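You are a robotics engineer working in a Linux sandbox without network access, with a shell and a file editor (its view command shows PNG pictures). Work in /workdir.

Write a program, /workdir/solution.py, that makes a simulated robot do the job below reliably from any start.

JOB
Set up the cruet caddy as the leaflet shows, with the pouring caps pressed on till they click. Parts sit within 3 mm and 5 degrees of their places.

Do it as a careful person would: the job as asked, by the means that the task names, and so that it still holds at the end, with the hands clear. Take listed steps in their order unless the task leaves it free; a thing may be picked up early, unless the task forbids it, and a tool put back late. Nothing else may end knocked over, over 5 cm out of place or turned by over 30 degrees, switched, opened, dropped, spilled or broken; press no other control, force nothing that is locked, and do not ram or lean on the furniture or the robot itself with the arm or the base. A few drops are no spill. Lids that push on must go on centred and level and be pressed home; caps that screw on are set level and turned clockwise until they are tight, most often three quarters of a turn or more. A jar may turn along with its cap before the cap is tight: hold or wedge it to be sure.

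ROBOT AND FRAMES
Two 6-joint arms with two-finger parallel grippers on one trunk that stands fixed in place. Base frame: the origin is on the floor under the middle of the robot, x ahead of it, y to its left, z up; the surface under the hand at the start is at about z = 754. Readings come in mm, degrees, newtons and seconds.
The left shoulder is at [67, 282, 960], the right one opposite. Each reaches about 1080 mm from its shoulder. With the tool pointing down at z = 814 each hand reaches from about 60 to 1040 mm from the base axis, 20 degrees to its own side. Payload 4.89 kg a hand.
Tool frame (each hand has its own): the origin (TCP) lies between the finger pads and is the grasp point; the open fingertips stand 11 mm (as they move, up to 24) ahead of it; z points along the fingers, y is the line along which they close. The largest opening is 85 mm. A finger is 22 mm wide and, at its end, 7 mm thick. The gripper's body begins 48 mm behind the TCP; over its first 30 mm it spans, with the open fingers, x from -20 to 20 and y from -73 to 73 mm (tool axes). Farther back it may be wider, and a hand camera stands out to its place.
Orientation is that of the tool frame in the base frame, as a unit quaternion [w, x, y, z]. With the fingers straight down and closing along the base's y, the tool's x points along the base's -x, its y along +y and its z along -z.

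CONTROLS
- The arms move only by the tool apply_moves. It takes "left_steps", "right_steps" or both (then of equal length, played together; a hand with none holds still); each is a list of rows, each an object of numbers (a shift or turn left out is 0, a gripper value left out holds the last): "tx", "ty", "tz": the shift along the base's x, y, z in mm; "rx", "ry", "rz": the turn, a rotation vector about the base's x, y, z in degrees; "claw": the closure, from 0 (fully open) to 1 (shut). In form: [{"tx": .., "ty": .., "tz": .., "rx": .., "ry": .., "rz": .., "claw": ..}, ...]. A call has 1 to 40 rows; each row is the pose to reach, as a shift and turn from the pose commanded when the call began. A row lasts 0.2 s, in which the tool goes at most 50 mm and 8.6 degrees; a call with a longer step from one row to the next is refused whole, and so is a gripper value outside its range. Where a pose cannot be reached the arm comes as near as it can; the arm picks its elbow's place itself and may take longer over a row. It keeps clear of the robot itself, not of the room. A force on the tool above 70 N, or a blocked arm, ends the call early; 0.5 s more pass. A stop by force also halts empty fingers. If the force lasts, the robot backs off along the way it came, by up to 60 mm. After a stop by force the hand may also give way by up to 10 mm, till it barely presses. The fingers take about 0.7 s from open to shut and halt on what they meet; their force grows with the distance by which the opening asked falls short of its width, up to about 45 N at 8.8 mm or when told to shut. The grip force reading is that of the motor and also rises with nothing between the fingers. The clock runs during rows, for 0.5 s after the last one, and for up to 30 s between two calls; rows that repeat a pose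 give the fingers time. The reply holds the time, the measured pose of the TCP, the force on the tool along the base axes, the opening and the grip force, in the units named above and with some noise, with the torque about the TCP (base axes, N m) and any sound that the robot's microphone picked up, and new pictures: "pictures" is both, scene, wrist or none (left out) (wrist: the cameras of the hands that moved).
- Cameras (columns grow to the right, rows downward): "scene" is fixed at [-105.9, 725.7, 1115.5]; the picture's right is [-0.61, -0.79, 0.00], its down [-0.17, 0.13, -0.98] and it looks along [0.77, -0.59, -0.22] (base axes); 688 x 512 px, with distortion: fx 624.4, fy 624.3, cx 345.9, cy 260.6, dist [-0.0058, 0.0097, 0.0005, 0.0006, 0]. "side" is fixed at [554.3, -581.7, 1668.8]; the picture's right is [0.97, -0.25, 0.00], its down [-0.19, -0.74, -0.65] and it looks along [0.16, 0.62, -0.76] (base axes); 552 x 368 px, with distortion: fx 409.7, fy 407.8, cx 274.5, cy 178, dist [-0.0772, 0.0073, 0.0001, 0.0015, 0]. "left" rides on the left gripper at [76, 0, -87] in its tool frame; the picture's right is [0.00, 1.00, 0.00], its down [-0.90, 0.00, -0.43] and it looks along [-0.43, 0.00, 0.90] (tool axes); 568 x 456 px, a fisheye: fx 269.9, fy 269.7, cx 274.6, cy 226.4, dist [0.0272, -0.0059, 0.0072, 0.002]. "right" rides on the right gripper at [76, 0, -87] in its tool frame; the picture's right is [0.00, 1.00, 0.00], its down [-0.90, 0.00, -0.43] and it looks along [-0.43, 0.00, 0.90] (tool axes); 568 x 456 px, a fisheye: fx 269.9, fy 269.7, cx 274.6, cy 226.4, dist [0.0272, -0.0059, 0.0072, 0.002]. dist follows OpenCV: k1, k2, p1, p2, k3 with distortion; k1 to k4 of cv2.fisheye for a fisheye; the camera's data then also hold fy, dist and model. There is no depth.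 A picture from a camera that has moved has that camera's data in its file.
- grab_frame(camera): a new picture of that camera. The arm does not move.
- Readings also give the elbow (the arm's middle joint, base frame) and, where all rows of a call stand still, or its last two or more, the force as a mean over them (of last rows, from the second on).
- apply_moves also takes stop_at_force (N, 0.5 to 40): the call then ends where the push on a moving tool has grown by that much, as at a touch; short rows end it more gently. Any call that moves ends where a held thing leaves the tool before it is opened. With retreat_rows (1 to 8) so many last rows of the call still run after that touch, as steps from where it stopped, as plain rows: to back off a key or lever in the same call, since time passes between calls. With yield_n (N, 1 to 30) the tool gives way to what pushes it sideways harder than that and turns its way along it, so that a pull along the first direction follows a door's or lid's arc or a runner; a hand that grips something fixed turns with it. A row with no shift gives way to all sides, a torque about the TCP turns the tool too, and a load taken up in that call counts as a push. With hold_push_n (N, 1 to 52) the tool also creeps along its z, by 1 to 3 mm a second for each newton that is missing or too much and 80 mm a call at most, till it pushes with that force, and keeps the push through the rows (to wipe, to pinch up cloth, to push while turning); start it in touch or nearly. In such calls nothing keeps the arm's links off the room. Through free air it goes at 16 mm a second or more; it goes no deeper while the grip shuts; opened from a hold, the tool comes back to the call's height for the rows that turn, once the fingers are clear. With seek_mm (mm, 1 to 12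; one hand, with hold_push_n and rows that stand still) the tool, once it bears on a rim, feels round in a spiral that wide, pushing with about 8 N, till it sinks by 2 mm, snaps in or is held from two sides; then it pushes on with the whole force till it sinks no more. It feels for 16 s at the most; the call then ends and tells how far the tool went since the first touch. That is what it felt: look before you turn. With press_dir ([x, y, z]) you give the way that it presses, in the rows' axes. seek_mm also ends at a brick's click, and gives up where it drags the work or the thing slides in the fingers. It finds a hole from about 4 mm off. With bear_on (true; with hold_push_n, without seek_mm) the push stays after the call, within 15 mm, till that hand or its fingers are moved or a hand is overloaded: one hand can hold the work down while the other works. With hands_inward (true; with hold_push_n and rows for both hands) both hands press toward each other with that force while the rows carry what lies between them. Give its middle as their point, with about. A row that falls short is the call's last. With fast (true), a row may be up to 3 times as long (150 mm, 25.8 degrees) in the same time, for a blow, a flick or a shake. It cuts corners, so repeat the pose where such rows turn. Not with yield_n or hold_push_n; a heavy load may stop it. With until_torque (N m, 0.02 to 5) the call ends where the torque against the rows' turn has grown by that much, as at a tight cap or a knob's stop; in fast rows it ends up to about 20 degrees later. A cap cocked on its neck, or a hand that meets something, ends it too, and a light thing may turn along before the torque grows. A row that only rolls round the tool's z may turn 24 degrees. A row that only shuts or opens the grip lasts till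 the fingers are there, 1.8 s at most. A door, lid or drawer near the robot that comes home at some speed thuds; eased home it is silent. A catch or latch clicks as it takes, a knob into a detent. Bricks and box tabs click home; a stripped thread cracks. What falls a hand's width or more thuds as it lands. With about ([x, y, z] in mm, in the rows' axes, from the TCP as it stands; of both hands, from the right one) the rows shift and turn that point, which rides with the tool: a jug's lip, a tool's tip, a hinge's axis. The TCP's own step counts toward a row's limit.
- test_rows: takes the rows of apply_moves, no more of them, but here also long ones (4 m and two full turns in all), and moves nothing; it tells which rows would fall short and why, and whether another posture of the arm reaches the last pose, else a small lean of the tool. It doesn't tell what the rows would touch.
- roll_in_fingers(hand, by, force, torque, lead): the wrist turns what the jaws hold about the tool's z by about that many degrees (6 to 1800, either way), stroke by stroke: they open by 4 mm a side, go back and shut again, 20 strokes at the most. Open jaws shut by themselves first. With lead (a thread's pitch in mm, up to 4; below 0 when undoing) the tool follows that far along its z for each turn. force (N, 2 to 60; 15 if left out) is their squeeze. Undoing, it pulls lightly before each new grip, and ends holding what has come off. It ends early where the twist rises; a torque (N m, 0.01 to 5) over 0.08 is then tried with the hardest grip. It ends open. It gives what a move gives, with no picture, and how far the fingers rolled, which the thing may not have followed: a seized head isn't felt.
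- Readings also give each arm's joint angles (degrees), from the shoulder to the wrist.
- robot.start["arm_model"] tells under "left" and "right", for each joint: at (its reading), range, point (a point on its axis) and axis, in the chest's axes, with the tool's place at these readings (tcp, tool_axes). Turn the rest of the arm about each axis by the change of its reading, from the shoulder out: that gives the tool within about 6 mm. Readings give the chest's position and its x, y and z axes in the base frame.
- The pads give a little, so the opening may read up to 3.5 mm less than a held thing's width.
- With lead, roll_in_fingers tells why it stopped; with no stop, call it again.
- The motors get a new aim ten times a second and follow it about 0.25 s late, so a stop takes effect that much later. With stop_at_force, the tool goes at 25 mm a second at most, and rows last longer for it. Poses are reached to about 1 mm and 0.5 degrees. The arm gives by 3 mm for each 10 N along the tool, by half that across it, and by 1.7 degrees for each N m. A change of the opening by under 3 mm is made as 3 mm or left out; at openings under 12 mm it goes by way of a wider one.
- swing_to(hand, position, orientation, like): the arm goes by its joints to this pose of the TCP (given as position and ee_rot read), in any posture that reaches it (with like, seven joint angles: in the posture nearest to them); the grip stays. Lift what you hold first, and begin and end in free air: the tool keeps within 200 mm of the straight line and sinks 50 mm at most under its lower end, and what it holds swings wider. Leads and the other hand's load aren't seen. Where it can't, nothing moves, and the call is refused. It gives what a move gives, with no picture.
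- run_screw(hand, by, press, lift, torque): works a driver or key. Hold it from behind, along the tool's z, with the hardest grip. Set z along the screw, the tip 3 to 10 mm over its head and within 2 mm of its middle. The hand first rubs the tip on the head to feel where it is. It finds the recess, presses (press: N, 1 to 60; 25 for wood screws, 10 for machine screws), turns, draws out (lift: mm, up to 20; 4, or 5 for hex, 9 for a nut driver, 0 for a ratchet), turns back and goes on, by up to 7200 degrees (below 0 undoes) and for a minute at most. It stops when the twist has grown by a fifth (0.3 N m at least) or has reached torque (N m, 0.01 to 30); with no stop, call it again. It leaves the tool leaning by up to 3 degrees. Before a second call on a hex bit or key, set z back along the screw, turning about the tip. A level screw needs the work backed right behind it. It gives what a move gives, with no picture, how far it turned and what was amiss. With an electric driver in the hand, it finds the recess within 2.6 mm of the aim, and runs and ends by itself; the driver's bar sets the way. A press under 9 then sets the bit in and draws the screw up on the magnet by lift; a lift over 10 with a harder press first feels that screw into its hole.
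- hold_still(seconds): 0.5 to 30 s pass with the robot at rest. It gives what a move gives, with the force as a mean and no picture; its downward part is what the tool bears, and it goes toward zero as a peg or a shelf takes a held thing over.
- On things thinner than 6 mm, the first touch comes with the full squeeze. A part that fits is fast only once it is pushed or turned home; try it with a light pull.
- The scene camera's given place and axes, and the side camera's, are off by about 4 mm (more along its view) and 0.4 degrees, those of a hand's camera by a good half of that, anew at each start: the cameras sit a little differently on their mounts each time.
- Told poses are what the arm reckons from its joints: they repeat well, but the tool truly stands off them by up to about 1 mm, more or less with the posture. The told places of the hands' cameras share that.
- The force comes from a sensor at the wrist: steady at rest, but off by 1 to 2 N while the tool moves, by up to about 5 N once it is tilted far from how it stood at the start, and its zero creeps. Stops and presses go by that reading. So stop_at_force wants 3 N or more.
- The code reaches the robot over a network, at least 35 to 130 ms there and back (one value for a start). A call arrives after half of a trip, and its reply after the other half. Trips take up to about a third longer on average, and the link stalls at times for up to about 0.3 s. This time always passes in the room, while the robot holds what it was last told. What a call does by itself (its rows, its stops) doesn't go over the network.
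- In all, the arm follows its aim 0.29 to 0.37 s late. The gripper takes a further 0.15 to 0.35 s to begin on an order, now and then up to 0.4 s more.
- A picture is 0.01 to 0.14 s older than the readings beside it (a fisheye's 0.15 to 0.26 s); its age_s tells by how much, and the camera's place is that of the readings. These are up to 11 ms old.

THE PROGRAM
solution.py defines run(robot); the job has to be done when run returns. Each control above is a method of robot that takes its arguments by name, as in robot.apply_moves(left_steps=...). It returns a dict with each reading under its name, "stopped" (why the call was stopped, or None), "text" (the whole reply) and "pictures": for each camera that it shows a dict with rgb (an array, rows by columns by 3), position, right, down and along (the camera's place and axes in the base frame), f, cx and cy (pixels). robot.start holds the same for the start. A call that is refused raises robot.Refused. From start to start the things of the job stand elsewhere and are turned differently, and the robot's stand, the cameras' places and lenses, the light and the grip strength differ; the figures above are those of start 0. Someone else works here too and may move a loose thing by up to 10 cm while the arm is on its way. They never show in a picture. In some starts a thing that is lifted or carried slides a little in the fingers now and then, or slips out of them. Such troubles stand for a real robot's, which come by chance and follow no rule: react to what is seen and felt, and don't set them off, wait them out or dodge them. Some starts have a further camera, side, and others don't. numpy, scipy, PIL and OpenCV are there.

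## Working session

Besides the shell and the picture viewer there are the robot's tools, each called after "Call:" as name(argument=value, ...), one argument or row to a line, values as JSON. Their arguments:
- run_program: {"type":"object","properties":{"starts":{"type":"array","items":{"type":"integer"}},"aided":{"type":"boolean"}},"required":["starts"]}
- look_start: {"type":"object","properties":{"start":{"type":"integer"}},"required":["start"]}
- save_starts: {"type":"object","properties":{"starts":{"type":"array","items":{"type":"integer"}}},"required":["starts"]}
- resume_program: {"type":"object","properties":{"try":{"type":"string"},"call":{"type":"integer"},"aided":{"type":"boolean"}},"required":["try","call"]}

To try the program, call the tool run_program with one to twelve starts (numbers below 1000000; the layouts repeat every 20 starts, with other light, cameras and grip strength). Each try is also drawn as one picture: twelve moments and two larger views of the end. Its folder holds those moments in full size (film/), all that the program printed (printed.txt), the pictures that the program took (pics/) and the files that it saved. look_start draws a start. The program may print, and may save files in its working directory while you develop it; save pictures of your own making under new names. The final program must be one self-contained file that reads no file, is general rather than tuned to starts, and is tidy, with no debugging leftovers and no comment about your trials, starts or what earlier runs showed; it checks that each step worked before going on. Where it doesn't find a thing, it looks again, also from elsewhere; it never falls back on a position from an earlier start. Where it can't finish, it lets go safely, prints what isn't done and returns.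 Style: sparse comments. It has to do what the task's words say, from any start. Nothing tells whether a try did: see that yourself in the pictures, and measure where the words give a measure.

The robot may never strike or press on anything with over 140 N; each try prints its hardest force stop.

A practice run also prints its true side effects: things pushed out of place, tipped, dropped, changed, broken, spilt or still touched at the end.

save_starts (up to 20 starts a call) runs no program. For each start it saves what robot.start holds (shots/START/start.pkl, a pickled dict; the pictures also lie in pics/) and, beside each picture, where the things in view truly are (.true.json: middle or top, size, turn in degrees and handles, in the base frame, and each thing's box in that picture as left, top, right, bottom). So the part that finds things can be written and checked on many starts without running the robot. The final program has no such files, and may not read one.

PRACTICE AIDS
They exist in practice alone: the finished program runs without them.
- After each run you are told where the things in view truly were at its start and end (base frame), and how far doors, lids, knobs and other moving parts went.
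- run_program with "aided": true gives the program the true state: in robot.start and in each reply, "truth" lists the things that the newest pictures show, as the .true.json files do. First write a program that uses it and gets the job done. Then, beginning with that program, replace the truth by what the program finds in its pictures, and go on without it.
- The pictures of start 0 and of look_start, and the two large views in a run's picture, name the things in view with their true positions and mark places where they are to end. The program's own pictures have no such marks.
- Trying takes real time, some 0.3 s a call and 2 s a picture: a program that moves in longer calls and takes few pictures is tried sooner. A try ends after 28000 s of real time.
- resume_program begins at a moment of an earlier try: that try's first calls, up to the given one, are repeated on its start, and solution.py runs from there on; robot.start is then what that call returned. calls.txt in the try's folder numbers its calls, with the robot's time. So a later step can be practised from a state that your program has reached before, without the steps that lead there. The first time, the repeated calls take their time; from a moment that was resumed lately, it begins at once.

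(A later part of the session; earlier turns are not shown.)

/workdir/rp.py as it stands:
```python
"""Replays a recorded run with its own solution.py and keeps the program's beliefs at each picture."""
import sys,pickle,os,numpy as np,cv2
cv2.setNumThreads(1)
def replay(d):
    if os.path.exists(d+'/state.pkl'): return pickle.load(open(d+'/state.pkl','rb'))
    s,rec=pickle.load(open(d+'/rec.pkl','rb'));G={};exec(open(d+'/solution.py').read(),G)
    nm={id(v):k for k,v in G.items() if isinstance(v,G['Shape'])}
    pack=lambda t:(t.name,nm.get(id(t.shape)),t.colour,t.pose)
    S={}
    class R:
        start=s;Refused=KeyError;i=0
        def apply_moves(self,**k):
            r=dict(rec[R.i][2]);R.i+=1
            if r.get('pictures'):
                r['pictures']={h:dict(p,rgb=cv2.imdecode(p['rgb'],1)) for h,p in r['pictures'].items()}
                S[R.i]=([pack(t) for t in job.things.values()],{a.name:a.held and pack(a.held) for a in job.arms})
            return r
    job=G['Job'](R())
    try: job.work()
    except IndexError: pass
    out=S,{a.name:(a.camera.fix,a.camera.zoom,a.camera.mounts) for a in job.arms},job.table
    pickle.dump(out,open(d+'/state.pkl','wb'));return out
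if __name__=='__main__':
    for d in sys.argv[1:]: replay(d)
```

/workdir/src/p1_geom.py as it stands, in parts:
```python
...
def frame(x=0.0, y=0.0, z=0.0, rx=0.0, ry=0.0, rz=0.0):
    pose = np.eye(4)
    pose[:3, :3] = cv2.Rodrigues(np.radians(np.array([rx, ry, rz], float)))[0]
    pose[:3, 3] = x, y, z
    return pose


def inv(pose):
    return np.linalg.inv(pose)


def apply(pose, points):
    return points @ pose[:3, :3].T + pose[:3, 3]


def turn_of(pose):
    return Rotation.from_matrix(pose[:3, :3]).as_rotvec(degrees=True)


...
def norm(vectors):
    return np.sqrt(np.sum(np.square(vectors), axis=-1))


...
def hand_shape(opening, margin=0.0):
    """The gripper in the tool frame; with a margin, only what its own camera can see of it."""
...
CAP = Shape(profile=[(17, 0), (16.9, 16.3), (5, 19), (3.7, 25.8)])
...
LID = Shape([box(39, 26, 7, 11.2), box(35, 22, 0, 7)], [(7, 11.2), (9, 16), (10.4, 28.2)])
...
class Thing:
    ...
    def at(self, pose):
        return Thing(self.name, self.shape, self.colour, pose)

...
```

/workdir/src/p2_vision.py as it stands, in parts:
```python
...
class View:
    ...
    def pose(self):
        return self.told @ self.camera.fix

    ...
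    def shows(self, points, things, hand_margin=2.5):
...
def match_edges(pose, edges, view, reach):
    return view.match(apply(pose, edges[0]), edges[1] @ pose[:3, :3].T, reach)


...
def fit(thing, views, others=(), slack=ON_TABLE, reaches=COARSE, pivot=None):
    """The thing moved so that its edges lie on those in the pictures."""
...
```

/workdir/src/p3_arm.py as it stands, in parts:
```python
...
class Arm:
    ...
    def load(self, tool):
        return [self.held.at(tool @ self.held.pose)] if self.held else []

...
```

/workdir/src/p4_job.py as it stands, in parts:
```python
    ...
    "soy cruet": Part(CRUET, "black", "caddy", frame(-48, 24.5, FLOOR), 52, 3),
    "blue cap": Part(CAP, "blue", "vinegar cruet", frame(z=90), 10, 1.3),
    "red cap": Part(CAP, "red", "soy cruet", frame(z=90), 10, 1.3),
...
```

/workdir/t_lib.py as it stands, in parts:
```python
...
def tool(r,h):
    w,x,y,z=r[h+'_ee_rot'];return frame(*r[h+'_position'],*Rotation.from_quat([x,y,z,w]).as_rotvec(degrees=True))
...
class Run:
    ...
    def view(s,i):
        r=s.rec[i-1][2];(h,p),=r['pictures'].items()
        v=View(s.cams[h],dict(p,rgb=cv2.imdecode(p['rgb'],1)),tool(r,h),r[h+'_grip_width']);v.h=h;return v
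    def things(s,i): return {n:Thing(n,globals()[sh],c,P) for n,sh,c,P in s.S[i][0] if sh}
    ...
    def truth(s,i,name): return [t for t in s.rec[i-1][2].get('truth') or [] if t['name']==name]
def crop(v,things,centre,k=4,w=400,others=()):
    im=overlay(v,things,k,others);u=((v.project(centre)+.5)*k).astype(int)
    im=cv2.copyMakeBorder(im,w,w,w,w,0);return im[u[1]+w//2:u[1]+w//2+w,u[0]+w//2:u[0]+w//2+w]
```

Call:
run_program(
  starts=[48,56,60,65],
  aided=true,
)

```text
start 48: the program ran to its end; ended at 1099 s after 523 calls; force stops 0; side effects: none; picture: runs/010_start48/film.png
truly, at the start (base frame, mm): cruet caddy middle [568.0, 67.0, 780.0], turned 96.0 degrees; long divider middle [670.0, 303.0, 791.0], turned -81.0 degrees; short divider middle [587.0, 289.0, 791.0], turned -81.0 degrees; number sign middle [784.0, 223.0, 835.0], turned -67.0 degrees; soy cruet middle [806.0, -84.0, 807.0], turned 143.0 degrees; vinegar cruet middle [616.0, -305.0, 807.0], turned -80.0 degrees; chilli pot middle [606.0, -131.0, 787.0], turned 126.0 degrees; chilli pot lid middle [524.0, -384.0, 771.0], turned -137.0 degrees; wipes carton middle [728.0, -278.0, 794.0], turned -78.0 degrees; pouring cap middle [777.0, -370.0, 770.0], turned -103.0 degrees; pouring cap middle [696.0, -183.0, 770.0], turned 161.0 degrees; divider rest middle [629.0, 296.0, 768.0], turned -81.0 degrees; sign rest middle [784.0, 223.0, 768.0], turned -67.0 degrees
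truly, at the end (base frame, mm): cruet caddy middle [570.0, 64.0, 780.0], turned 96.0 degrees; long divider middle [579.0, 65.0, 791.0], turned 96.0 degrees; short divider middle [580.0, 51.0, 791.0], turned 6.0 degrees; number sign middle [500.0, 57.0, 835.0], turned -84.0 degrees; soy cruet middle [551.0, 15.0, 815.0], turned 132.0 degrees; vinegar cruet middle [617.0, 21.0, 815.0], turned -40.0 degrees; chilli pot middle [610.0, 102.0, 795.0], turned 96.0 degrees; chilli pot lid middle [610.0, 101.0, 832.0], turned -84.0 degrees; wipes carton middle [542.0, 96.0, 802.0], turned 96.0 degrees; pouring cap middle [551.0, 15.0, 868.0], turned -37.0 degrees; pouring cap middle [617.0, 21.0, 868.0], turned -118.0 degrees; divider rest middle [628.0, 295.0, 768.0], turned -81.0 degrees
Trying again: the long divider does not go in
Trying again: the right arm fell short: stopped in row 10 (right hand): the held thing left the tool; the commanded pose is now the measured one
The caddy is set up.

start 56: the program ran to its end; ended at 676 s after 291 calls; force stops 0; side effects: none; picture: runs/010_start56/film.png
truly, at the start (base frame, mm): cruet caddy middle [558.0, 23.0, 772.0], turned 99.0 degrees; long divider middle [635.0, 316.0, 783.0], turned -83.0 degrees; short divider middle [551.0, 306.0, 783.0], turned -83.0 degrees; number sign middle [727.0, 226.0, 827.0], turned -72.0 degrees; soy cruet middle [728.0, -37.0, 799.0], turned -46.0 degrees; vinegar cruet middle [631.0, -156.0, 799.0], turned -1.0 degrees; chilli pot middle [517.0, -298.0, 779.0], turned -151.0 degrees; chilli pot lid middle [840.0, -236.0, 763.0], turned 4.0 degrees; wipes carton middle [702.0, -424.0, 786.0], turned 41.0 degrees; pouring cap middle [617.0, -320.0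, 762.0], turned 45.0 degrees; pouring cap middle [722.0, -297.0, 762.0], turned -92.0 degrees; divider rest middle [593.0, 311.0, 760.0], turned -83.0 degrees; sign rest middle [727.0, 226.0, 760.0], turned -72.0 degrees; leaflet middle [951.0, 101.0, 882.0], turned -84.0 degrees
truly, at the end (base frame, mm): cruet caddy middle [558.0, 23.0, 772.0], turned 99.0 degrees; long divider middle [567.0, 25.0, 783.0], turned 99.0 degrees; short divider middle [569.0, 11.0, 783.0], turned 9.0 degrees; number sign middle [488.0, 12.0, 827.0], turned -81.0 degrees; soy cruet middle [540.0, -27.0, 807.0], turned -52.0 degrees; vinegar cruet middle [608.0, -17.0, 807.0], turned -7.0 degrees; chilli pot middle [595.0, 65.0, 787.0], turned -81.0 degrees; chilli pot lid middle [595.0, 64.0, 824.0], turned -81.0 degrees; wipes carton middle [528.0, 53.0, 794.0], turned -81.0 degrees; pouring cap middle [540.0, -27.0, 860.0], turned 54.0 degrees; pouring cap middle [608.0, -17.0, 860.0], turned -106.0 degrees; divider rest middle [593.0, 311.0, 760.0], turned -83.0 degrees
The caddy is set up.

start 60: the program ran to its end; ended at 906 s after 430 calls; force stops 0; side effects: none; picture: runs/010_start60/film.png
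truly, at the start (base frame, mm): cruet caddy middle [622.0, 186.0, 777.0], turned 62.0 degrees; long divider middle [647.0, 460.0, 788.0], turned -84.0 degrees; short divider middle [563.0, 451.0, 788.0], turned -84.0 degrees; number sign middle [767.0, 474.0, 832.0], turned -71.0 degrees; soy cruet middle [846.0, 209.0, 804.0], turned -68.0 degrees; vinegar cruet middle [747.0, 11.0, 804.0], turned -30.0 degrees; chilli pot middle [971.0, -257.0, 784.0], turned 49.0 degrees; chilli pot lid middle [867.0, 57.0, 768.0], turned 9.0 degrees; wipes carton middle [708.0, -252.0, 791.0], turned -101.0 degrees; pouring cap middle [565.0, -111.0, 767.0], turned -179.0 degrees; pouring cap middle [736.0, -88.0, 767.0], turned -58.0 degrees; divider rest middle [605.0, 455.0, 765.0], turned -84.0 degrees; sign rest middle [767.0, 474.0, 765.0], turned -71.0 degrees
truly, at the end (base frame, mm): cruet caddy middle [622.0, 186.0, 777.0], turned 62.0 degrees; long divider middle [631.0, 182.0, 788.0], turned 62.0 degrees; short divider middle [624.0, 169.0, 788.0], turned 152.0 degrees; number sign middle [560.0, 219.0, 832.0], turned 62.0 degrees; soy cruet middle [578.0, 155.0, 812.0], turned -96.0 degrees; vinegar cruet middle [639.0, 124.0, 812.0], turned -28.0 degrees; chilli pot middle [677.0, 197.0, 792.0], turned -118.0 degrees; chilli pot lid middle [676.0, 196.0, 829.0], turned 63.0 degrees; wipes carton middle [617.0, 228.0, 799.0], turned 62.0 degrees; pouring cap middle [578.0, 155.0, 865.0], turned -177.0 degrees; pouring cap middle [639.0, 124.0, 865.0], turned -42.0 degrees; divider rest middle [605.0, 455.0, 765.0], turned -84.0 degrees
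Trying again: the pot lid does not go in
The caddy is set up.

start 65: the program ran to its end; ended at 741 s after 329 calls; force stops 0; side effects: none; picture: runs/010_start65/film.png
truly, at the start (base frame, mm): cruet caddy middle [618.0, 66.0, 765.0], turned 85.0 degrees; long divider middle [787.0, 296.0, 776.0], turned -105.0 degrees; short divider middle [706.0, 318.0, 776.0], turned -105.0 degrees; number sign middle [899.0, 246.0, 820.0], turned -99.0 degrees; soy cruet middle [846.0, 123.0, 792.0], turned 28.0 degrees; vinegar cruet middle [791.0, -187.0, 792.0], turned -82.0 degrees; chilli pot middle [844.0, -17.0, 772.0], turned 63.0 degrees; chilli pot lid middle [667.0, -318.0, 757.0], turned -153.0 degrees; wipes carton middle [603.0, -142.0, 780.0], turned -47.0 degrees; pouring cap middle [733.0, -108.0, 755.0], turned -113.0 degrees; pouring cap middle [1069.0, -248.0, 755.0], turned 102.0 degrees; divider rest middle [746.0, 307.0, 753.0], turned -105.0 degrees
truly, at the end (base frame, mm): cruet caddy middle [618.0, 66.0, 765.0], turned 85.0 degrees; long divider middle [628.0, 65.0, 776.0], turned 85.0 degrees; short divider middle [627.0, 50.0, 776.0], turned 175.0 degrees; number sign middle [548.0, 72.0, 820.0], turned 85.0 degrees; soy cruet middle [589.0, 19.0, 800.0], turned 37.0 degrees; vinegar cruet middle [656.0, 14.0, 800.0], turned -75.0 degrees; chilli pot middle [666.0, 95.0, 780.0], turned -95.0 degrees; chilli pot lid middle [666.0, 95.0, 818.0], turned -96.0 degrees; wipes carton middle [597.0, 102.0, 788.0], turned 84.0 degrees; pouring cap middle [589.0, 19.0, 853.0], turned -135.0 degrees; pouring cap middle [656.0, 14.0, 853.0], turned 127.0 degrees
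Trying again: the right arm fell short: stopped in row 5 (right hand): the held thing left the tool; the commanded pose is now the measured one
The caddy is set up.
```

```bash
cd /workdir && python3 fin.py runs/010_*; python3 an.py runs/010_* | cut -c1-110; sed -n '/== long/,/== short/p' runs/010_start48/log.txt | grep -v "stopped\|track" | awk '/lowered/{n++; if(n>3){printf "%s ", $3; next}} !/lowered/{n=0} {print}' | cut -c1-260
```

```text
010_start48 0.4|0.9|0.5|1.3|1.3|0.5|0.8|1.4 [523] cpu 25.43 
     lon.............................................................{[180] TROUBLE the long divider does not go in}..................... lon... sho. num......... vin. soys. blu. red. chis. wip{[465] TROUBLE the right arm fell short: stopped in row 10 (right hand)} wip. pot.
010_start56 0.6|0.7|0.9|0.8|1.8|1.7|0.5|0.9 [291] cpu 23.13 
     lon. sho.. num. vin. soy. blu. reds. chis. wips. pot.
010_start60 0.8|0.3|0.2|1.4|0.2|1.5|0.8|0.5 [430] cpu 27.84 
     lon..... sho. num. vin. soy. blu. red. chiR. chis. wip. potss..........................................{[394] TROUBLE the pot lid does not go in}. pot.
010_start65 0.6|1.4|0.3|1.2|1.4|2.0|0.4|2.0 [329] cpu 25.59 
     lon. sho.. num.. vin{[125] TROUBLE the right arm fell short: stopped in row 5 (right hand):} vins. soy. bluRs. blu. red. chis. wip. pot.
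## runs/010_start48
  44 slide long divider [ 0.8 -0.6  7.1] tilt 0 2
  45 slide long divider [-0.9 -0.7  6.2] tilt 2 2
  182 slide long divider [1.  1.8 0.6] tilt 15 14
  184 slide long divider [-1.4  0.  -0.4] tilt 14 10
  185 slide long divider [-2.8 -0.4 -2.6] tilt 10 0
  293 slide number sign [-1.8 -0.8 26.6] tilt 0 0
  465 STOP stopped in row 10 (right hand): the held thing left the tool; the commanded pose is now the measure
  465 heard thud
  465 moved wipes carton [ 729. -278.  965.] [ -67.   96. -171.] yaw -78.0 -34.0 tilt 0
## runs/010_start56
  199 slide pouring cap [ 0.2  0.8 -2.8] tilt 0 0
  250 slide wipes carton [ 0.3 -0.4  5.7] tilt 0 0
## runs/010_start60
  221 STOP stopped in row 5 (left hand): the held thing left the tool; the commanded pose is now the measured 
  259 slide chilli pot [-0.6  0.4 -0.4] tilt 0 2
  305 slide chilli pot lid [ 0.   0.6 -0.3] tilt 0 3
  307 slide chilli pot lid [-0.  -0.5  0.5] tilt 3 8
  331 slide chilli pot [ 2.4 -0.5  2.3] tilt 0 0
  333 slide chilli pot [2.  1.5 2.4] tilt 0 0
  378 slide chilli pot [2.9 2.  2.1] tilt 0 0
## runs/010_start65
  125 STOP stopped in row 5 (right hand): the held thing left the tool; the commanded pose is now the measured
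  143 slide vinegar cruet [-0.4  0.3  2.1] tilt 0 2
  288 moved wipes carton [ 603. -142.  951.] [ -5. 244. -76.] yaw -47.0 84.0 tilt 0
[33] == long divider 8.33 left 38
[42] grip 5.90 33.50
[42] load <-0.14 0.00 0.79 | 0.00 -0.73 0.00> (0.93 0.90 0.87)
[48] side <-0.00 -0.00 8.47 | -0.00 2.57 -0.00> (0.53 0.49 0.47)
[53] lowered 42.37 <-0.16 -0.57 42.37 | -0.17 -0.26 0.17>
[55] lowered 41.05 <-0.93 0.29 41.05 | -0.02 -0.43 0.01>
[57] lowered 41.84 <0.06 -1.26 41.84 | -0.19 -0.58 -0.15>
41.84 42.53 42.95 42.45 42.47 41.93 42.26 41.85 42.26 41.86 41.24 41.47 40.54 40.95 40.13 40.66 39.93 39.82 [96] side <0.38 -0.00 9.22 | -0.00 4.25 -0.00> (0.35 0.53 0.50)
[101] lowered 38.46 <0.55 -0.63 38.46 | -0.28 -0.83 -0.19>
[103] lowered 38.10 <-1.56 -1.28 38.10 | -0.42 -0.33 -0.28>
[105] lowered 37.88 <-0.25 -1.43 37.88 | -0.35 -0.58 -0.28>
38.29 38.01 37.79 36.98 36.78 36.68 36.29 36.59 36.12 35.59 35.20 34.40 34.49 34.99 33.57 34.28 33.29 32.67 33.11 32.71 31.87 31.09 30.28 31.58 30.58 30.29 30.86 30.40 30.50 30.70 30.13 30.70 30.23 31.19 30.52 30.62 30.41 [180] TROUBLE the long divider does no
[185] lowered 8.99 <0.37 0.45 8.99 | 0.03 0.22 0.04>
[187] lowered 8.99 <-0.77 -0.29 8.99 | -0.22 0.15 0.04>
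[189] lowered 9.17 <-0.12 -0.79 9.17 | 0.09 -0.03 -0.05>
9.09 9.09 8.89 8.89 9.18 8.98 8.98 8.68 8.78 8.98 9.18 8.98 9.08 8.88 9.08 8.98 8.98 8.98 [227] == long divider 8.32 left 38
[236] grip 5.90 34.00
[236] load <0.02 0.00 0.30 | 0.00 -0.55 0.00> (0.91 0.89 0.86)
[242] side <0.00 -0.00 -0.56 | -0.00 0.11 -0.00> (0.81 0.79 0.76)
[247] lowered 33.02 <-0.49 -0.43 33.02 | 0.01 -0.05 0.01>
[249] lowered 32.93 <-0.62 -0.32 32.93 | 0.02 0.11 0.01>
[251] lowered -1.02 <-0.09 -1.12 -1.02 | -0.09 -0.46 0.01>
[258] sits long divider <-0.01 -9.77 8.00 | 0.00 0.00 0.03> <-0.01 -0.27 -0.00 | 0.00 0.00 0.03>
[258] == short divider 18.56 left 38
```

```bash
cd /workdir && export OMP_NUM_THREADS=1; sed -i 's/for t in job.things.values()\]/for t in job.others()]/' rp.py; (python3 rp.py runs/010_start{48,56} & python3 rp.py runs/010_start6* ; wait) >/dev/null; sed -n '/== vin/,/== soy/p' runs/010_start65/log.txt | grep -v track | cut -c1-120; python3 -c "
import pickle
s,rec=pickle.load(open('runs/010_start65/rec.pkl','rb'))
for i in range(122,128):
    n,k,r=rec[i]
    print(i+1,r['time'],r['right_position'],r['right_grip_width'],r['right_gripper_force'],[t['centre'] for t in r['truth'] if 'vin' in t['name']])
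s,rec=pickle.load(open('runs/010_start48/rec.pkl','rb'))
for i in list(range(41,47))+list(range(461,466)):
    n,k,r=rec[i];h='left' if i<99 else 'right'
    print(i+1,r['time'],r[h+'_position'],r[h+'_grip_width'],r[h+'_gripper_force'],[t['centre'] for t in r['truth'] if ('long' if i<99 else 'wipes') in t['name']])
"; sed -n '/== pot/,$p' runs/010_start60/log.txt | grep "load" | head -3
```

```text
[115] == vinegar cruet 10.81 right 52
[124] grip 48.80 20.60
[124] load <0.82 -0.00 -1.53 | -0.00 -0.42 -0.00> (0.64 0.54 0.61)
[125]   * {'stopped': 'stopped in row 5 (right hand): the held thing left the tool; the commanded '}
[125] TROUBLE the right arm fell short: stopped in row 5 (right hand): the held thing left the tool; the commanded pose 
[132] spot vinegar cruet 0.89 <790.32 -186.24 741.78 | 0.00 -0.00 -0.00>
[132] in place 0.00
[132] == vinegar cruet 10.81 right 52
[140] grip 48.40 19.70
[140] load <0.97 0.00 -1.46 | 0.00 -0.17 -0.00> (0.63 0.57 0.58)
[144] load <1.28 0.00 0.23 | 0.00 -2.43 -0.00> (0.79 0.76 0.52)
[144] SLID
[146] load <1.27 0.00 -1.49 | 0.00 -0.15 0.00> (0.76 0.73 0.54)
[148]   * {'stopped': 'stopped in row 33 (right hand): the force on the tool changed by as much as'}
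[148] lowered -0.32 <-0.44 -0.47 -0.32 | -0.19 -0.03 0.02>
[154] sits vinegar cruet <-47.96 -42.93 8.00 | -0.00 -0.00 120.00> <0.48 -0.32 0.00 | -0.00 -0.00 0.00>
[154] == soy cruet 16.97 left 52
123 286.7 [790.3, -186.2, 816.5] 48.8 19.6 [[791.0, -186.0, 792.0]]
124 287.6 [790.3, -186.2, 816.5] 48.8 20.6 [[791.0, -186.0, 792.0]]
125 289.3 [790.3, -186.1, 846.2] 39.2 0.0 [[790.0, -186.0, 792.0]]
126 290.6 [790.2, -186.2, 872.7] 39.2 0.0 [[790.0, -186.0, 792.0]]
127 293.9 [793.3, -237.7, 972.5] 85.2 0.1 [[790.0, -186.0, 792.0]]
128 294.8 [793.4, -237.9, 972.5] 85.2 0.1 [[790.0, -186.0, 792.0]]
42 103.7 [671.6, 298.1, 816.2] 5.9 33.5 [[670.0, 303.0, 791.0]]
43 105.5 [671.3, 298.1, 845.9] 5.9 33.7 [[670.0, 303.0, 820.0]]
44 107.3 [671.5, 298.8, 930.0] 5.9 33.3 [[671.0, 303.0, 897.0]]
45 114.3 [577.0, 73.4, 890.2] 5.9 33.0 [[577.0, 68.0, 851.0]]
46 115.3 [577.0, 73.4, 890.4] 5.9 33.7 [[577.0, 68.0, 851.0]]
47 118.7 [577.1, 73.6, 890.4] 5.9 33.5 [[577.0, 68.0, 851.0]]
462 957.8 [728.3, -278.3, 832.9] 79.5 3.9 [[728.0, -278.0, 794.0]]
463 959.6 [728.1, -278.1, 862.7] 79.5 3.3 [[728.0, -278.0, 824.0]]
464 961.8 [728.5, -277.9, 1003.9] 79.5 3.3 [[729.0, -278.0, 965.0]]
465 964.5 [661.9, -144.6, 1003.8] 78.4 0.0 [[662.0, -182.0, 794.0]]
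466 966.5 [670.3, -195.5, 988.4] 85.1 0.1 [[662.0, -182.0, 794.0]]
[300] load <-0.78 -0.00 1.60 | -0.00 -1.96 0.00> (0.74 0.71 0.55)
[304] load <0.33 -0.00 -2.26 | -0.00 0.52 0.00> (0.80 0.80 0.57)
[306] load <-1.11 -0.00 2.48 | -0.00 3.36 0.00> (0.79 0.76 0.66)
```

```bash
cd /workdir && cat > t3.py <<'E'
from t_lib import *
import glob,collections
TN={'pot lid':'chilli pot lid','blue cap':'pouring cap','red cap':'pouring cap'}
def carries(pat):
    for d in sorted(sum((glob.glob('runs/'+p) for p in pat),[])):
        R=Run(d);idx=sorted(R.S);prev={};cur={}
        for i in idx:
            h=list(R.rec[i-1][2]['pictures'])[0];x=R.S[i][1][h]
            if x is None:
                if cur.get(h): yield R,h,cur[h]
                cur[h]=None;prev[h]=i
            elif cur.get(h): cur[h].append(i)
            else: cur[h]=[prev[h],i]
def inhand(R,i,v,t):
    c=[np.array(x['centre']) for x in R.truth(i,TN.get(t.name,t.name))]
    if not c: return None
    c=min(c,key=lambda c:norm(c-t.centre));return apply(inv(v.tool),c)
class Sighting(Shape):
    def __init__(s,thing,view,others):
        s.__dict__.update(thing.shape.__dict__)
        p,d,o=thing.shape.edges(apply(inv(thing.pose),view.eye))
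        f=match_edges(thing.pose,(p,d),view,2.5)
        keep=view.shows(apply(thing.pose,p+.4*o),[thing,*others])&(f.contrast>0.3)
        sh=(f.gains*(f.offsets/norm(f.gains)**2)[:,None])@thing.pose[:3,:3]
        s.seen=np.array([p+sh,d,o-sh/.4])[:,keep]
    def edges(s,eye): return s.seen
if __name__=='__main__':
  D=collections.defaultdict(list)
  for R,h,I in carries(['007_*','010_*']):
    v0=R.view(I[0]);x=R.S[I[1]][1][h];H=Thing(x[0],globals()[x[1]],x[2],x[3])
    if 'divider' in H.name or 'sign' in H.name: continue
    t0=H.at(v0.tool@H.pose);c0=inhand(R,I[0],v0,t0);o0=[t for t in R.things(I[0]).values() if t.name!=H.name]
    L=Thing(H.name,Sighting(t0,v0,o0),H.colour,H.pose)
    for i in I[1:4]:
        v=R.view(i);o=[t for t in R.things(i).values() if t.name!=H.name];c=inhand(R,i,v,H.at(v.tool@H.pose))
        if c is None or norm(c-c0)>20: continue
        for mode,(T,sl) in dict(A=(H,(3,.1,6,.01,3,.01)),B=(L,(3,.1,6,.01,3,.01)),C=(L,(.03,.03,6,.01,.01 if H.shape in(CAP,LID) else .3,.01)),D=(H,(.03,.1,6,.01,.01 if H.shape in(CAP,LID) else .3,.01))).items():
            f=lambda v,o:inv(v.tool)@fit(T.at(v.tool@H.pose),[v],o,sl,pivot=v.tool@frame(z=12)).pose
            ch=f(v,o)@inv(f(v0,o0) if T is H else H.pose)
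            e=apply(ch,H.centre)-H.centre
            slid=norm(c-c0)>1.9
            if slid and mode in 'BC': print(R.d[5:],i,H.name,mode,'true',c-c0,'est',e,turn_of(ch)[1].round(1))
            if not slid: D[H.name,mode].append((e[0],e[2],turn_of(ch)[1]))
  for k in sorted(D): print(k,np.mean(D[k],0),np.std(D[k],0),np.abs(D[k]).max(0))
E
python3 t3.py
```

```text
007_start48 155 soy cruet B true [-0.13  0.14  2.88] est [-0.57 -0.19  2.96] -1.7
007_start48 155 soy cruet C true [-0.13  0.14  2.88] est [-0.06 -0.01  3.31] -0.3
007_start48 157 soy cruet B true [-0.   -0.07  3.3 ] est [ 2.02 -0.08  2.96] 3.9
007_start48 157 soy cruet C true [-0.   -0.07  3.3 ] est [-0.02 -0.02  3.44] -0.1
007_start48 233 chilli pot B true [-0.21  0.22  3.41] est [ 0.14 -0.03  1.98] -0.3
007_start48 233 chilli pot C true [-0.21  0.22  3.41] est [-0.03 -0.01  2.38] -0.1
007_start48 235 chilli pot B true [-0.3   0.44  3.28] est [ 0.37 -0.01  1.9 ] 0.0
007_start48 235 chilli pot C true [-0.3   0.44  3.28] est [ 0.02 -0.01  2.31] 0.0
007_start49 199 chilli pot B true [-0.07  0.27  3.89] est [-0.73 -0.02  3.73] 0.6
007_start49 199 chilli pot C true [-0.07  0.27  3.89] est [-0.07 -0.    3.67] -0.2
007_start49 201 chilli pot B true [ 0.38 -0.01  4.07] est [-0.11 -0.    3.66] -0.3
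007_start49 201 chilli pot C true [ 0.38 -0.01  4.07] est [-0.08 -0.    3.68] -0.2
007_start49 203 chilli pot B true [ 0.44 -0.7   4.12] est [-0.18 -0.03  3.68] -0.4
007_start49 203 chilli pot C true [ 0.44 -0.7   4.12] est [-0.09 -0.    3.67] -0.2
007_start54 224 wipes carton B true [ 0.48 -0.03  3.89] est [ 0.15 -0.08  4.61] 0.6
007_start54 224 wipes carton C true [ 0.48 -0.03  3.89] est [ 0.18 -0.01  4.43] 0.4
007_start54 226 wipes carton B true [0.86 0.21 3.99] est [ 0.17 -0.04  4.59] 1.1
007_start54 226 wipes carton C true [0.86 0.21 3.99] est [ 0.2  -0.01  4.33] 0.5
007_start56 172 red cap B true [-0.06 -0.14 -3.01] est [ 0.48 -0.01 -4.92] 4.6
007_start56 172 red cap C true [-0.06 -0.14 -3.01] est [ 0.   -0.   -3.41] -0.0
007_start56 174 red cap B true [ 0.18 -0.23 -3.64] est [ 0.33  0.   -4.7 ] 4.1
007_start56 174 red cap C true [ 0.18 -0.23 -3.64] est [ 0.    0.   -3.59] 0.0
007_start56 199 chilli pot B true [-0.09  0.47  5.63] est [-0.92 -0.08  5.56] 1.4
007_start56 199 chilli pot C true [-0.09  0.47  5.63] est [-0.06 -0.02  5.32] -0.1
007_start56 201 chilli pot B true [0.56 0.06 5.2 ] est [ 1.15 -0.09 -0.15] 1.1
007_start56 201 chilli pot C true [0.56 0.06 5.2 ] est [ 0.12 -0.01  0.57] 0.3
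010_start56 200 red cap B true [-0.28 -0.19 -2.49] est [ 0.3  -0.01 -2.7 ] 0.4
010_start56 200 red cap C true [-0.28 -0.19 -2.49] est [ 0.  -0.  -2.3] 0.0
010_start56 202 red cap B true [-0.16  0.35 -2.09] est [ 0.45 -0.   -4.01] 5.4
010_start56 202 red cap C true [-0.16  0.35 -2.09] est [ 0.   -0.   -2.42] 0.0
010_start56 251 wipes carton B true [0.26 0.04 5.88] est [-0.07  0.07  5.11] 0.1
010_start56 251 wipes carton C true [0.26 0.04 5.88] est [0.26 0.   0.65] 0.6
010_start56 253 wipes carton B true [-0.11 -0.57  5.84] est [-0.03  0.08  4.88] 0.0
010_start56 253 wipes carton C true [-0.11 -0.57  5.84] est [0.   0.01 4.83] 0.0
010_start65 144 vinegar cruet B true [-0.6   0.71  2.19] est [-0.01  0.05  2.03] -1.8
010_start65 144 vinegar cruet C true [-0.6   0.71  2.19] est [-0.18  0.    2.73] -0.8
010_start65 146 vinegar cruet B true [-0.04  0.25  2.34] est [0.29 0.03 1.82] -1.8
010_start65 146 vinegar cruet C true [-0.04  0.25  2.34] est [-0.16  0.    2.72] -0.7
('blue cap', 'A') [ 0.02 -0.42  1.75] [0.36 0.88 2.56] [0.75 1.87 4.69]
('blue cap', 'B') [ 0.04 -0.81  3.42] [0.34 0.63 1.51] [0.72 1.77 5.99]
('blue cap', 'C') [-0.   -0.08  0.  ] [0.   0.18 0.  ] [0.  0.6 0. ]
('blue cap', 'D') [ 0.   -0.06 -0.  ] [0.   0.24 0.  ] [0.01 0.79 0.  ]
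('chilli pot', 'A') [ 0.32 -0.79 -0.05] [0.71 1.69 0.63] [2.09 5.55 1.75]
('chilli pot', 'B') [ 0.08 -0.03  0.12] [0.24 0.54 0.38] [1.02 1.98 1.3 ]
('chilli pot', 'C') [0.03 0.02 0.08] [0.08 0.28 0.19] [0.21 0.63 0.51]
('chilli pot', 'D') [ 0.03 -0.2   0.08] [0.13 0.5  0.31] [0.34 1.5  0.84]
('pot lid', 'A') [ 0.41 -0.23  0.  ] [0.7  0.81 1.62] [2.25 3.3  4.84]
('pot lid', 'B') [ 0.32 -0.29  0.03] [0.55 0.71 0.61] [2.38 2.97 2.01]
('pot lid', 'C') [0.   0.12 0.  ] [0.01 0.21 0.  ] [0.02 0.72 0.  ]
('pot lid', 'D') [-0.   -0.08  0.  ] [0.01 0.6  0.  ] [0.02 2.37 0.  ]
('red cap', 'A') [ 0.44 -0.88  1.58] [0.26 0.75 3.31] [0.87 2.56 7.39]
('red cap', 'B') [ 0.4  -1.17  3.2 ] [0.31 0.59 2.17] [0.97 2.21 5.78]
('red cap', 'C') [ 0.   -0.02  0.  ] [0.   0.13 0.  ] [0.   0.44 0.  ]
('red cap', 'D') [ 0.    0.06 -0.  ] [0.   0.13 0.  ] [0.   0.35 0.  ]
('soy cruet', 'A') [ 0.26 -0.38  0.17] [0.34 0.59 0.41] [0.91 1.76 1.16]
('soy cruet', 'B') [ 0.11 -0.04  0.1 ] [0.12 0.11 0.21] [0.39 0.29 0.56]
('soy cruet', 'C') [0.01 0.01 0.05] [0.02 0.06 0.09] [0.06 0.13 0.26]
('soy cruet', 'D') [ 0.02 -0.23  0.09] [0.03 0.44 0.12] [0.08 1.6  0.35]
('vinegar cruet', 'A') [-0.05  0.04 -0.  ] [0.28 0.42 0.38] [0.86 1.36 0.81]
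('vinegar cruet', 'B') [0.11 0.   0.11] [0.12 0.16 0.16] [0.4  0.38 0.53]
('vinegar cruet', 'C') [0.02 0.08 0.1 ] [0.02 0.09 0.1 ] [0.06 0.42 0.27]
('vinegar cruet', 'D') [ 0.   -0.02  0.02] [0.04 0.29 0.15] [0.08 0.75 0.35]
('wipes carton', 'A') [-0.02  0.03  0.08] [0.16 0.12 0.44] [0.49 0.32 0.96]
('wipes carton', 'B') [0.02 0.03 0.11] [0.11 0.15 0.32] [0.36 0.43 0.87]
('wipes carton', 'C') [0.03 0.01 0.07] [0.06 0.15 0.13] [0.26 0.63 0.57]
('wipes carton', 'D') [0.05 0.   0.1 ] [0.1  0.28 0.22] [0.29 0.82 0.65]
```

```bash
cd /workdir && grep -h "\] side" runs/010_*/log.txt; cat > t1.py <<'E'
from t_lib import *
ims=[]
for n,i in((48,48),(48,242),(60,48)):
    R=Run(f'010_start{n}');v=R.view(i);x=R.S[i][1]['left'];tl=tool(R.rec[i-1][2],'left');t=Thing(x[0],globals()[x[1]],x[2],tl@x[3])
    ims.append(crop(v,[t],t.centre,2,500,list(R.things(i).values())+[Thing('h',hand_shape(6,2.5),pose=tl)]))
cv2.imwrite('v/a.png',np.hstack(ims))
E
python3 t1.py
```

```text
[48] side <-0.00 -0.00 8.47 | -0.00 2.57 -0.00> (0.53 0.49 0.47)
[96] side <0.38 -0.00 9.22 | -0.00 4.25 -0.00> (0.35 0.53 0.50)
[242] side <0.00 -0.00 -0.56 | -0.00 0.11 -0.00> (0.81 0.79 0.76)
[272] side <0.00 -0.00 1.54 | -0.00 0.36 -0.00> (0.86 0.83 0.80)
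[298] side <0.11 0.00 20.43 | 0.00 0.49 0.00> (0.63 0.61 0.69)
[48] side <-0.00 0.00 -0.16 | 0.00 0.12 0.00> (0.85 0.81 0.79)
[74] side <0.00 -0.00 -0.05 | -0.00 -0.16 -0.00> (0.84 0.82 0.79)
[102] side <0.00 -0.00 -0.52 | -0.00 0.47 0.00> (0.93 0.90 0.87)
[48] side <0.00 -0.00 -0.50 | -0.00 -0.10 0.00> (0.86 0.83 0.81)
[82] side <-0.00 -0.00 0.61 | -0.00 -0.26 0.00> (0.75 0.72 0.69)
[108] side <0.00 -0.00 0.22 | -0.00 0.00 0.00> (0.79 0.75 0.61)
[48] side <0.00 0.00 -2.48 | 0.00 0.27 -0.00> (0.83 0.80 0.76)
[74] side <-0.00 -0.00 -1.75 | -0.00 -0.58 -0.00> (0.80 0.78 0.75)
[102] side <0.00 0.00 -1.59 | 0.00 0.45 -0.00> (0.96 0.86 0.82)
```

View /workdir/v/a.png

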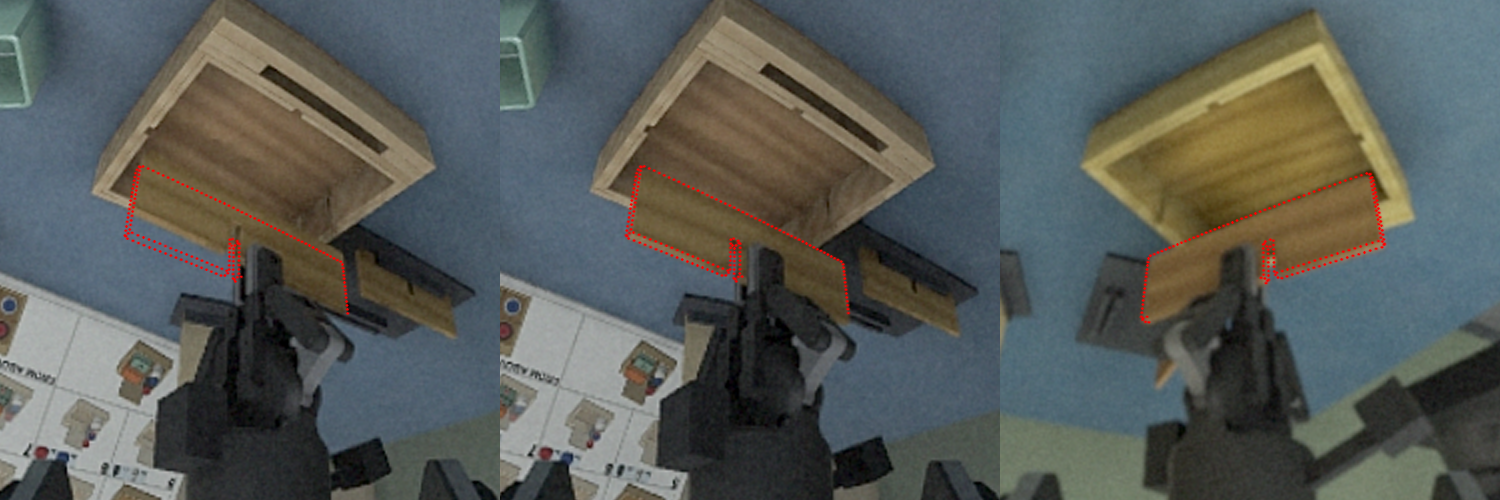

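```bash
cd /workdir && for n in 56 60 65; do sed -n '/== long/,/== vin/p' runs/010_start$n/log.txt | grep "lowered" | cut -d' ' -f1,3,4,5,8,9,10 | tr '\n' ';'; echo; done;  sed -n '/== short/,/== vin/p' runs/010_start48/log.txt | grep "lowered" | cut -d' ' -f1,3,4,5,8,9,10 | tr '\n' ';'; cat > t1.py <<'E'
from t_lib import *
s,rec=pickle.load(open('runs/010_start60/rec.pkl','rb'))
for i in range(49,62):
    n,k,r=rec[i];a=tool(rec[i-1][2],'left');b=tool(r,'left');st=k['left_steps'][-1]
    print(i+1,len(k['left_steps']),np.array([st[x] for x in('tx','ty','tz','rx','ry','rz')]),np.r_[(b-a)[:3,3],turn_of(b@inv(a))],r['left_contact_force'],r['chest position'])
E
python3 t1.py
```

```text
[53] -0.66 <-0.05 -0.47 0.16 -0.10 -0.01>;[79] 33.51 <-0.53 -0.07 -0.13 0.22 -0.05>;[81] -1.33 <-0.85 -0.22 -0.14 0.10 -0.05>;[107] 0.11 <-0.44 -0.54 -0.25 0.34 -0.05>;
[53] 32.30 <-0.26 -0.06 0.12 0.20 0.19>;[55] 32.64 <-0.80 -0.17 0.10 0.61 0.19>;[57] 32.91 <-0.84 -0.41 0.02 0.26 0.04>;[59] 31.63 <-0.06 0.98 0.20 0.55 0.04>;[61] -1.34 <0.50 0.50 0.14 -0.21 0.19>;[87] -1.70 <0.70 0.16 0.05 -0.28 0.20>;[113] -0.68 <-0.28 0.47 0.16 0.00 0.06>;
[53] 1.21 <0.06 -0.15 -0.09 -0.16 0.19>;[79] 24.56 <-0.11 0.37 -0.06 -0.45 0.07>;[81] 0.90 <-0.82 0.45 -0.09 0.01 -0.04>;[107] 37.76 <-0.30 0.34 0.11 -0.13 0.26>;[109] 1.96 <-0.47 0.34 0.10 0.03 0.26>;
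[277] -2.49 <-0.47 0.23 0.02 -0.01 0.31>;[303] 41.80 <-0.43 -0.68 -0.04 0.19 -0.31>;[305] 41.90 <-1.23 -0.83 -0.20 0.20 -0.40>;[307] 41.90 <-0.30 -1.32 -0.11 0.27 -0.31>;[309] 42.70 <-0.22 0.10 -0.12 0.11 -0.31>;[311] 40.90 <1.08 -1.25 -0.21 0.04 -0.31>;[313] 42.00 <-1.44 -1.61 -0.11 0.27 -0.31>;[315] 41.70 <-0.99 -0.46 -0.20 0.20 -0.31>;[317] 40.80 <1.10 -1.75 -0.12 0.11 -0.31>;[319] 4.60 <1.05 0.39 -0.13 -0.05 -0.31>;50 5 [  0.45   0.19 -30.73  -0.12   0.2    0.39] [  0.2    0.5  -30.6   -0.    -0.     0.57] [0.6, 0.1, -0.3] [0.1, 0.1, 960.1]
51 1 [ 0.  0.  0.  0.  0. -0.] [ 0.1  0.   0.1  0.   0.  -0. ] [0.6, 0.3, -0.1] [0.1, 0.1, 960.1]
52 3 [-0.06 -0.02 -0.85 -0.11  0.15 -0.21] [ 0.   -0.3  -1.4  -0.4   0.43 -0.  ] [0.4, 1.1, -1.1] [0.1, 0.1, 960.1]
53 32 [  0.     0.   -49.71   0.     0.     0.  ] [ 0.3   0.1  -9.4   0.16 -0.04 -0.  ] [0.5, 1.0, -0.9] [0.2, 0.1, 960.1]
54 3 [-0.42 -0.8   3.   -0.   -0.   -0.  ] [-0.8  -0.8   3.6  -0.16  0.04  0.  ] [0.5, 0.5, -1.0] [0.1, 0.1, 960.1]
55 30 [  0.     0.   -43.91   0.     0.     0.  ] [ 0.8   0.6  -3.3  -0.22  0.14  0.  ] [1.6, 0.2, -0.8] [0.1, 0.1, 960.1]
56 3 [1.22 0.38 3.   0.   0.   0.  ] [-0.1  -0.3   2.7   0.24 -0.39  0.  ] [1.1, 0.3, -1.3] [0.1, 0.1, 960.1]
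57 30 [  0.    0.  -43.3  -0.   -0.   -0. ] [ 0.1  -0.1  -2.4   0.04  0.16 -0.16] [0.3, 0.8, -0.8] [0.1, 0.1, 960.1]
58 3 [-1.59  0.84  3.    0.    0.    0.  ] [-0.8   0.6   3.   -0.04 -0.16  0.16] [0.8, 0.4, -1.5] [0.1, 0.1, 960.1]
59 30 [  0.    0.  -43.9  -0.   -0.   -0. ] [ 0.2   0.9  -4.3  -0.14  0.45 -0.16] [1.0, 1.0, -1.1] [0.1, 0.1, 960.1]
60 3 [ 1.22  0.38  3.   -0.    0.   -0.  ] [ 0.3  -0.4   2.8   0.34 -0.33 -0.  ] [0.1, 0.2, -0.8] [0.1, 0.1, 960.1]
61 30 [  0.     0.   -42.39   0.     0.     0.  ] [  0.     0.1  -35.7    0.31  -0.08   0.16] [1.1, 1.3, 0.3] [0.1, 0.1, 960.1]
62 4 [ 0.  0.  0.  0.  0. -0.] [ 0.1   0.    0.1  -0.4   0.43 -0.16] [0.9, 0.5, -0.3] [0.1, 0.1, 960.1]
```

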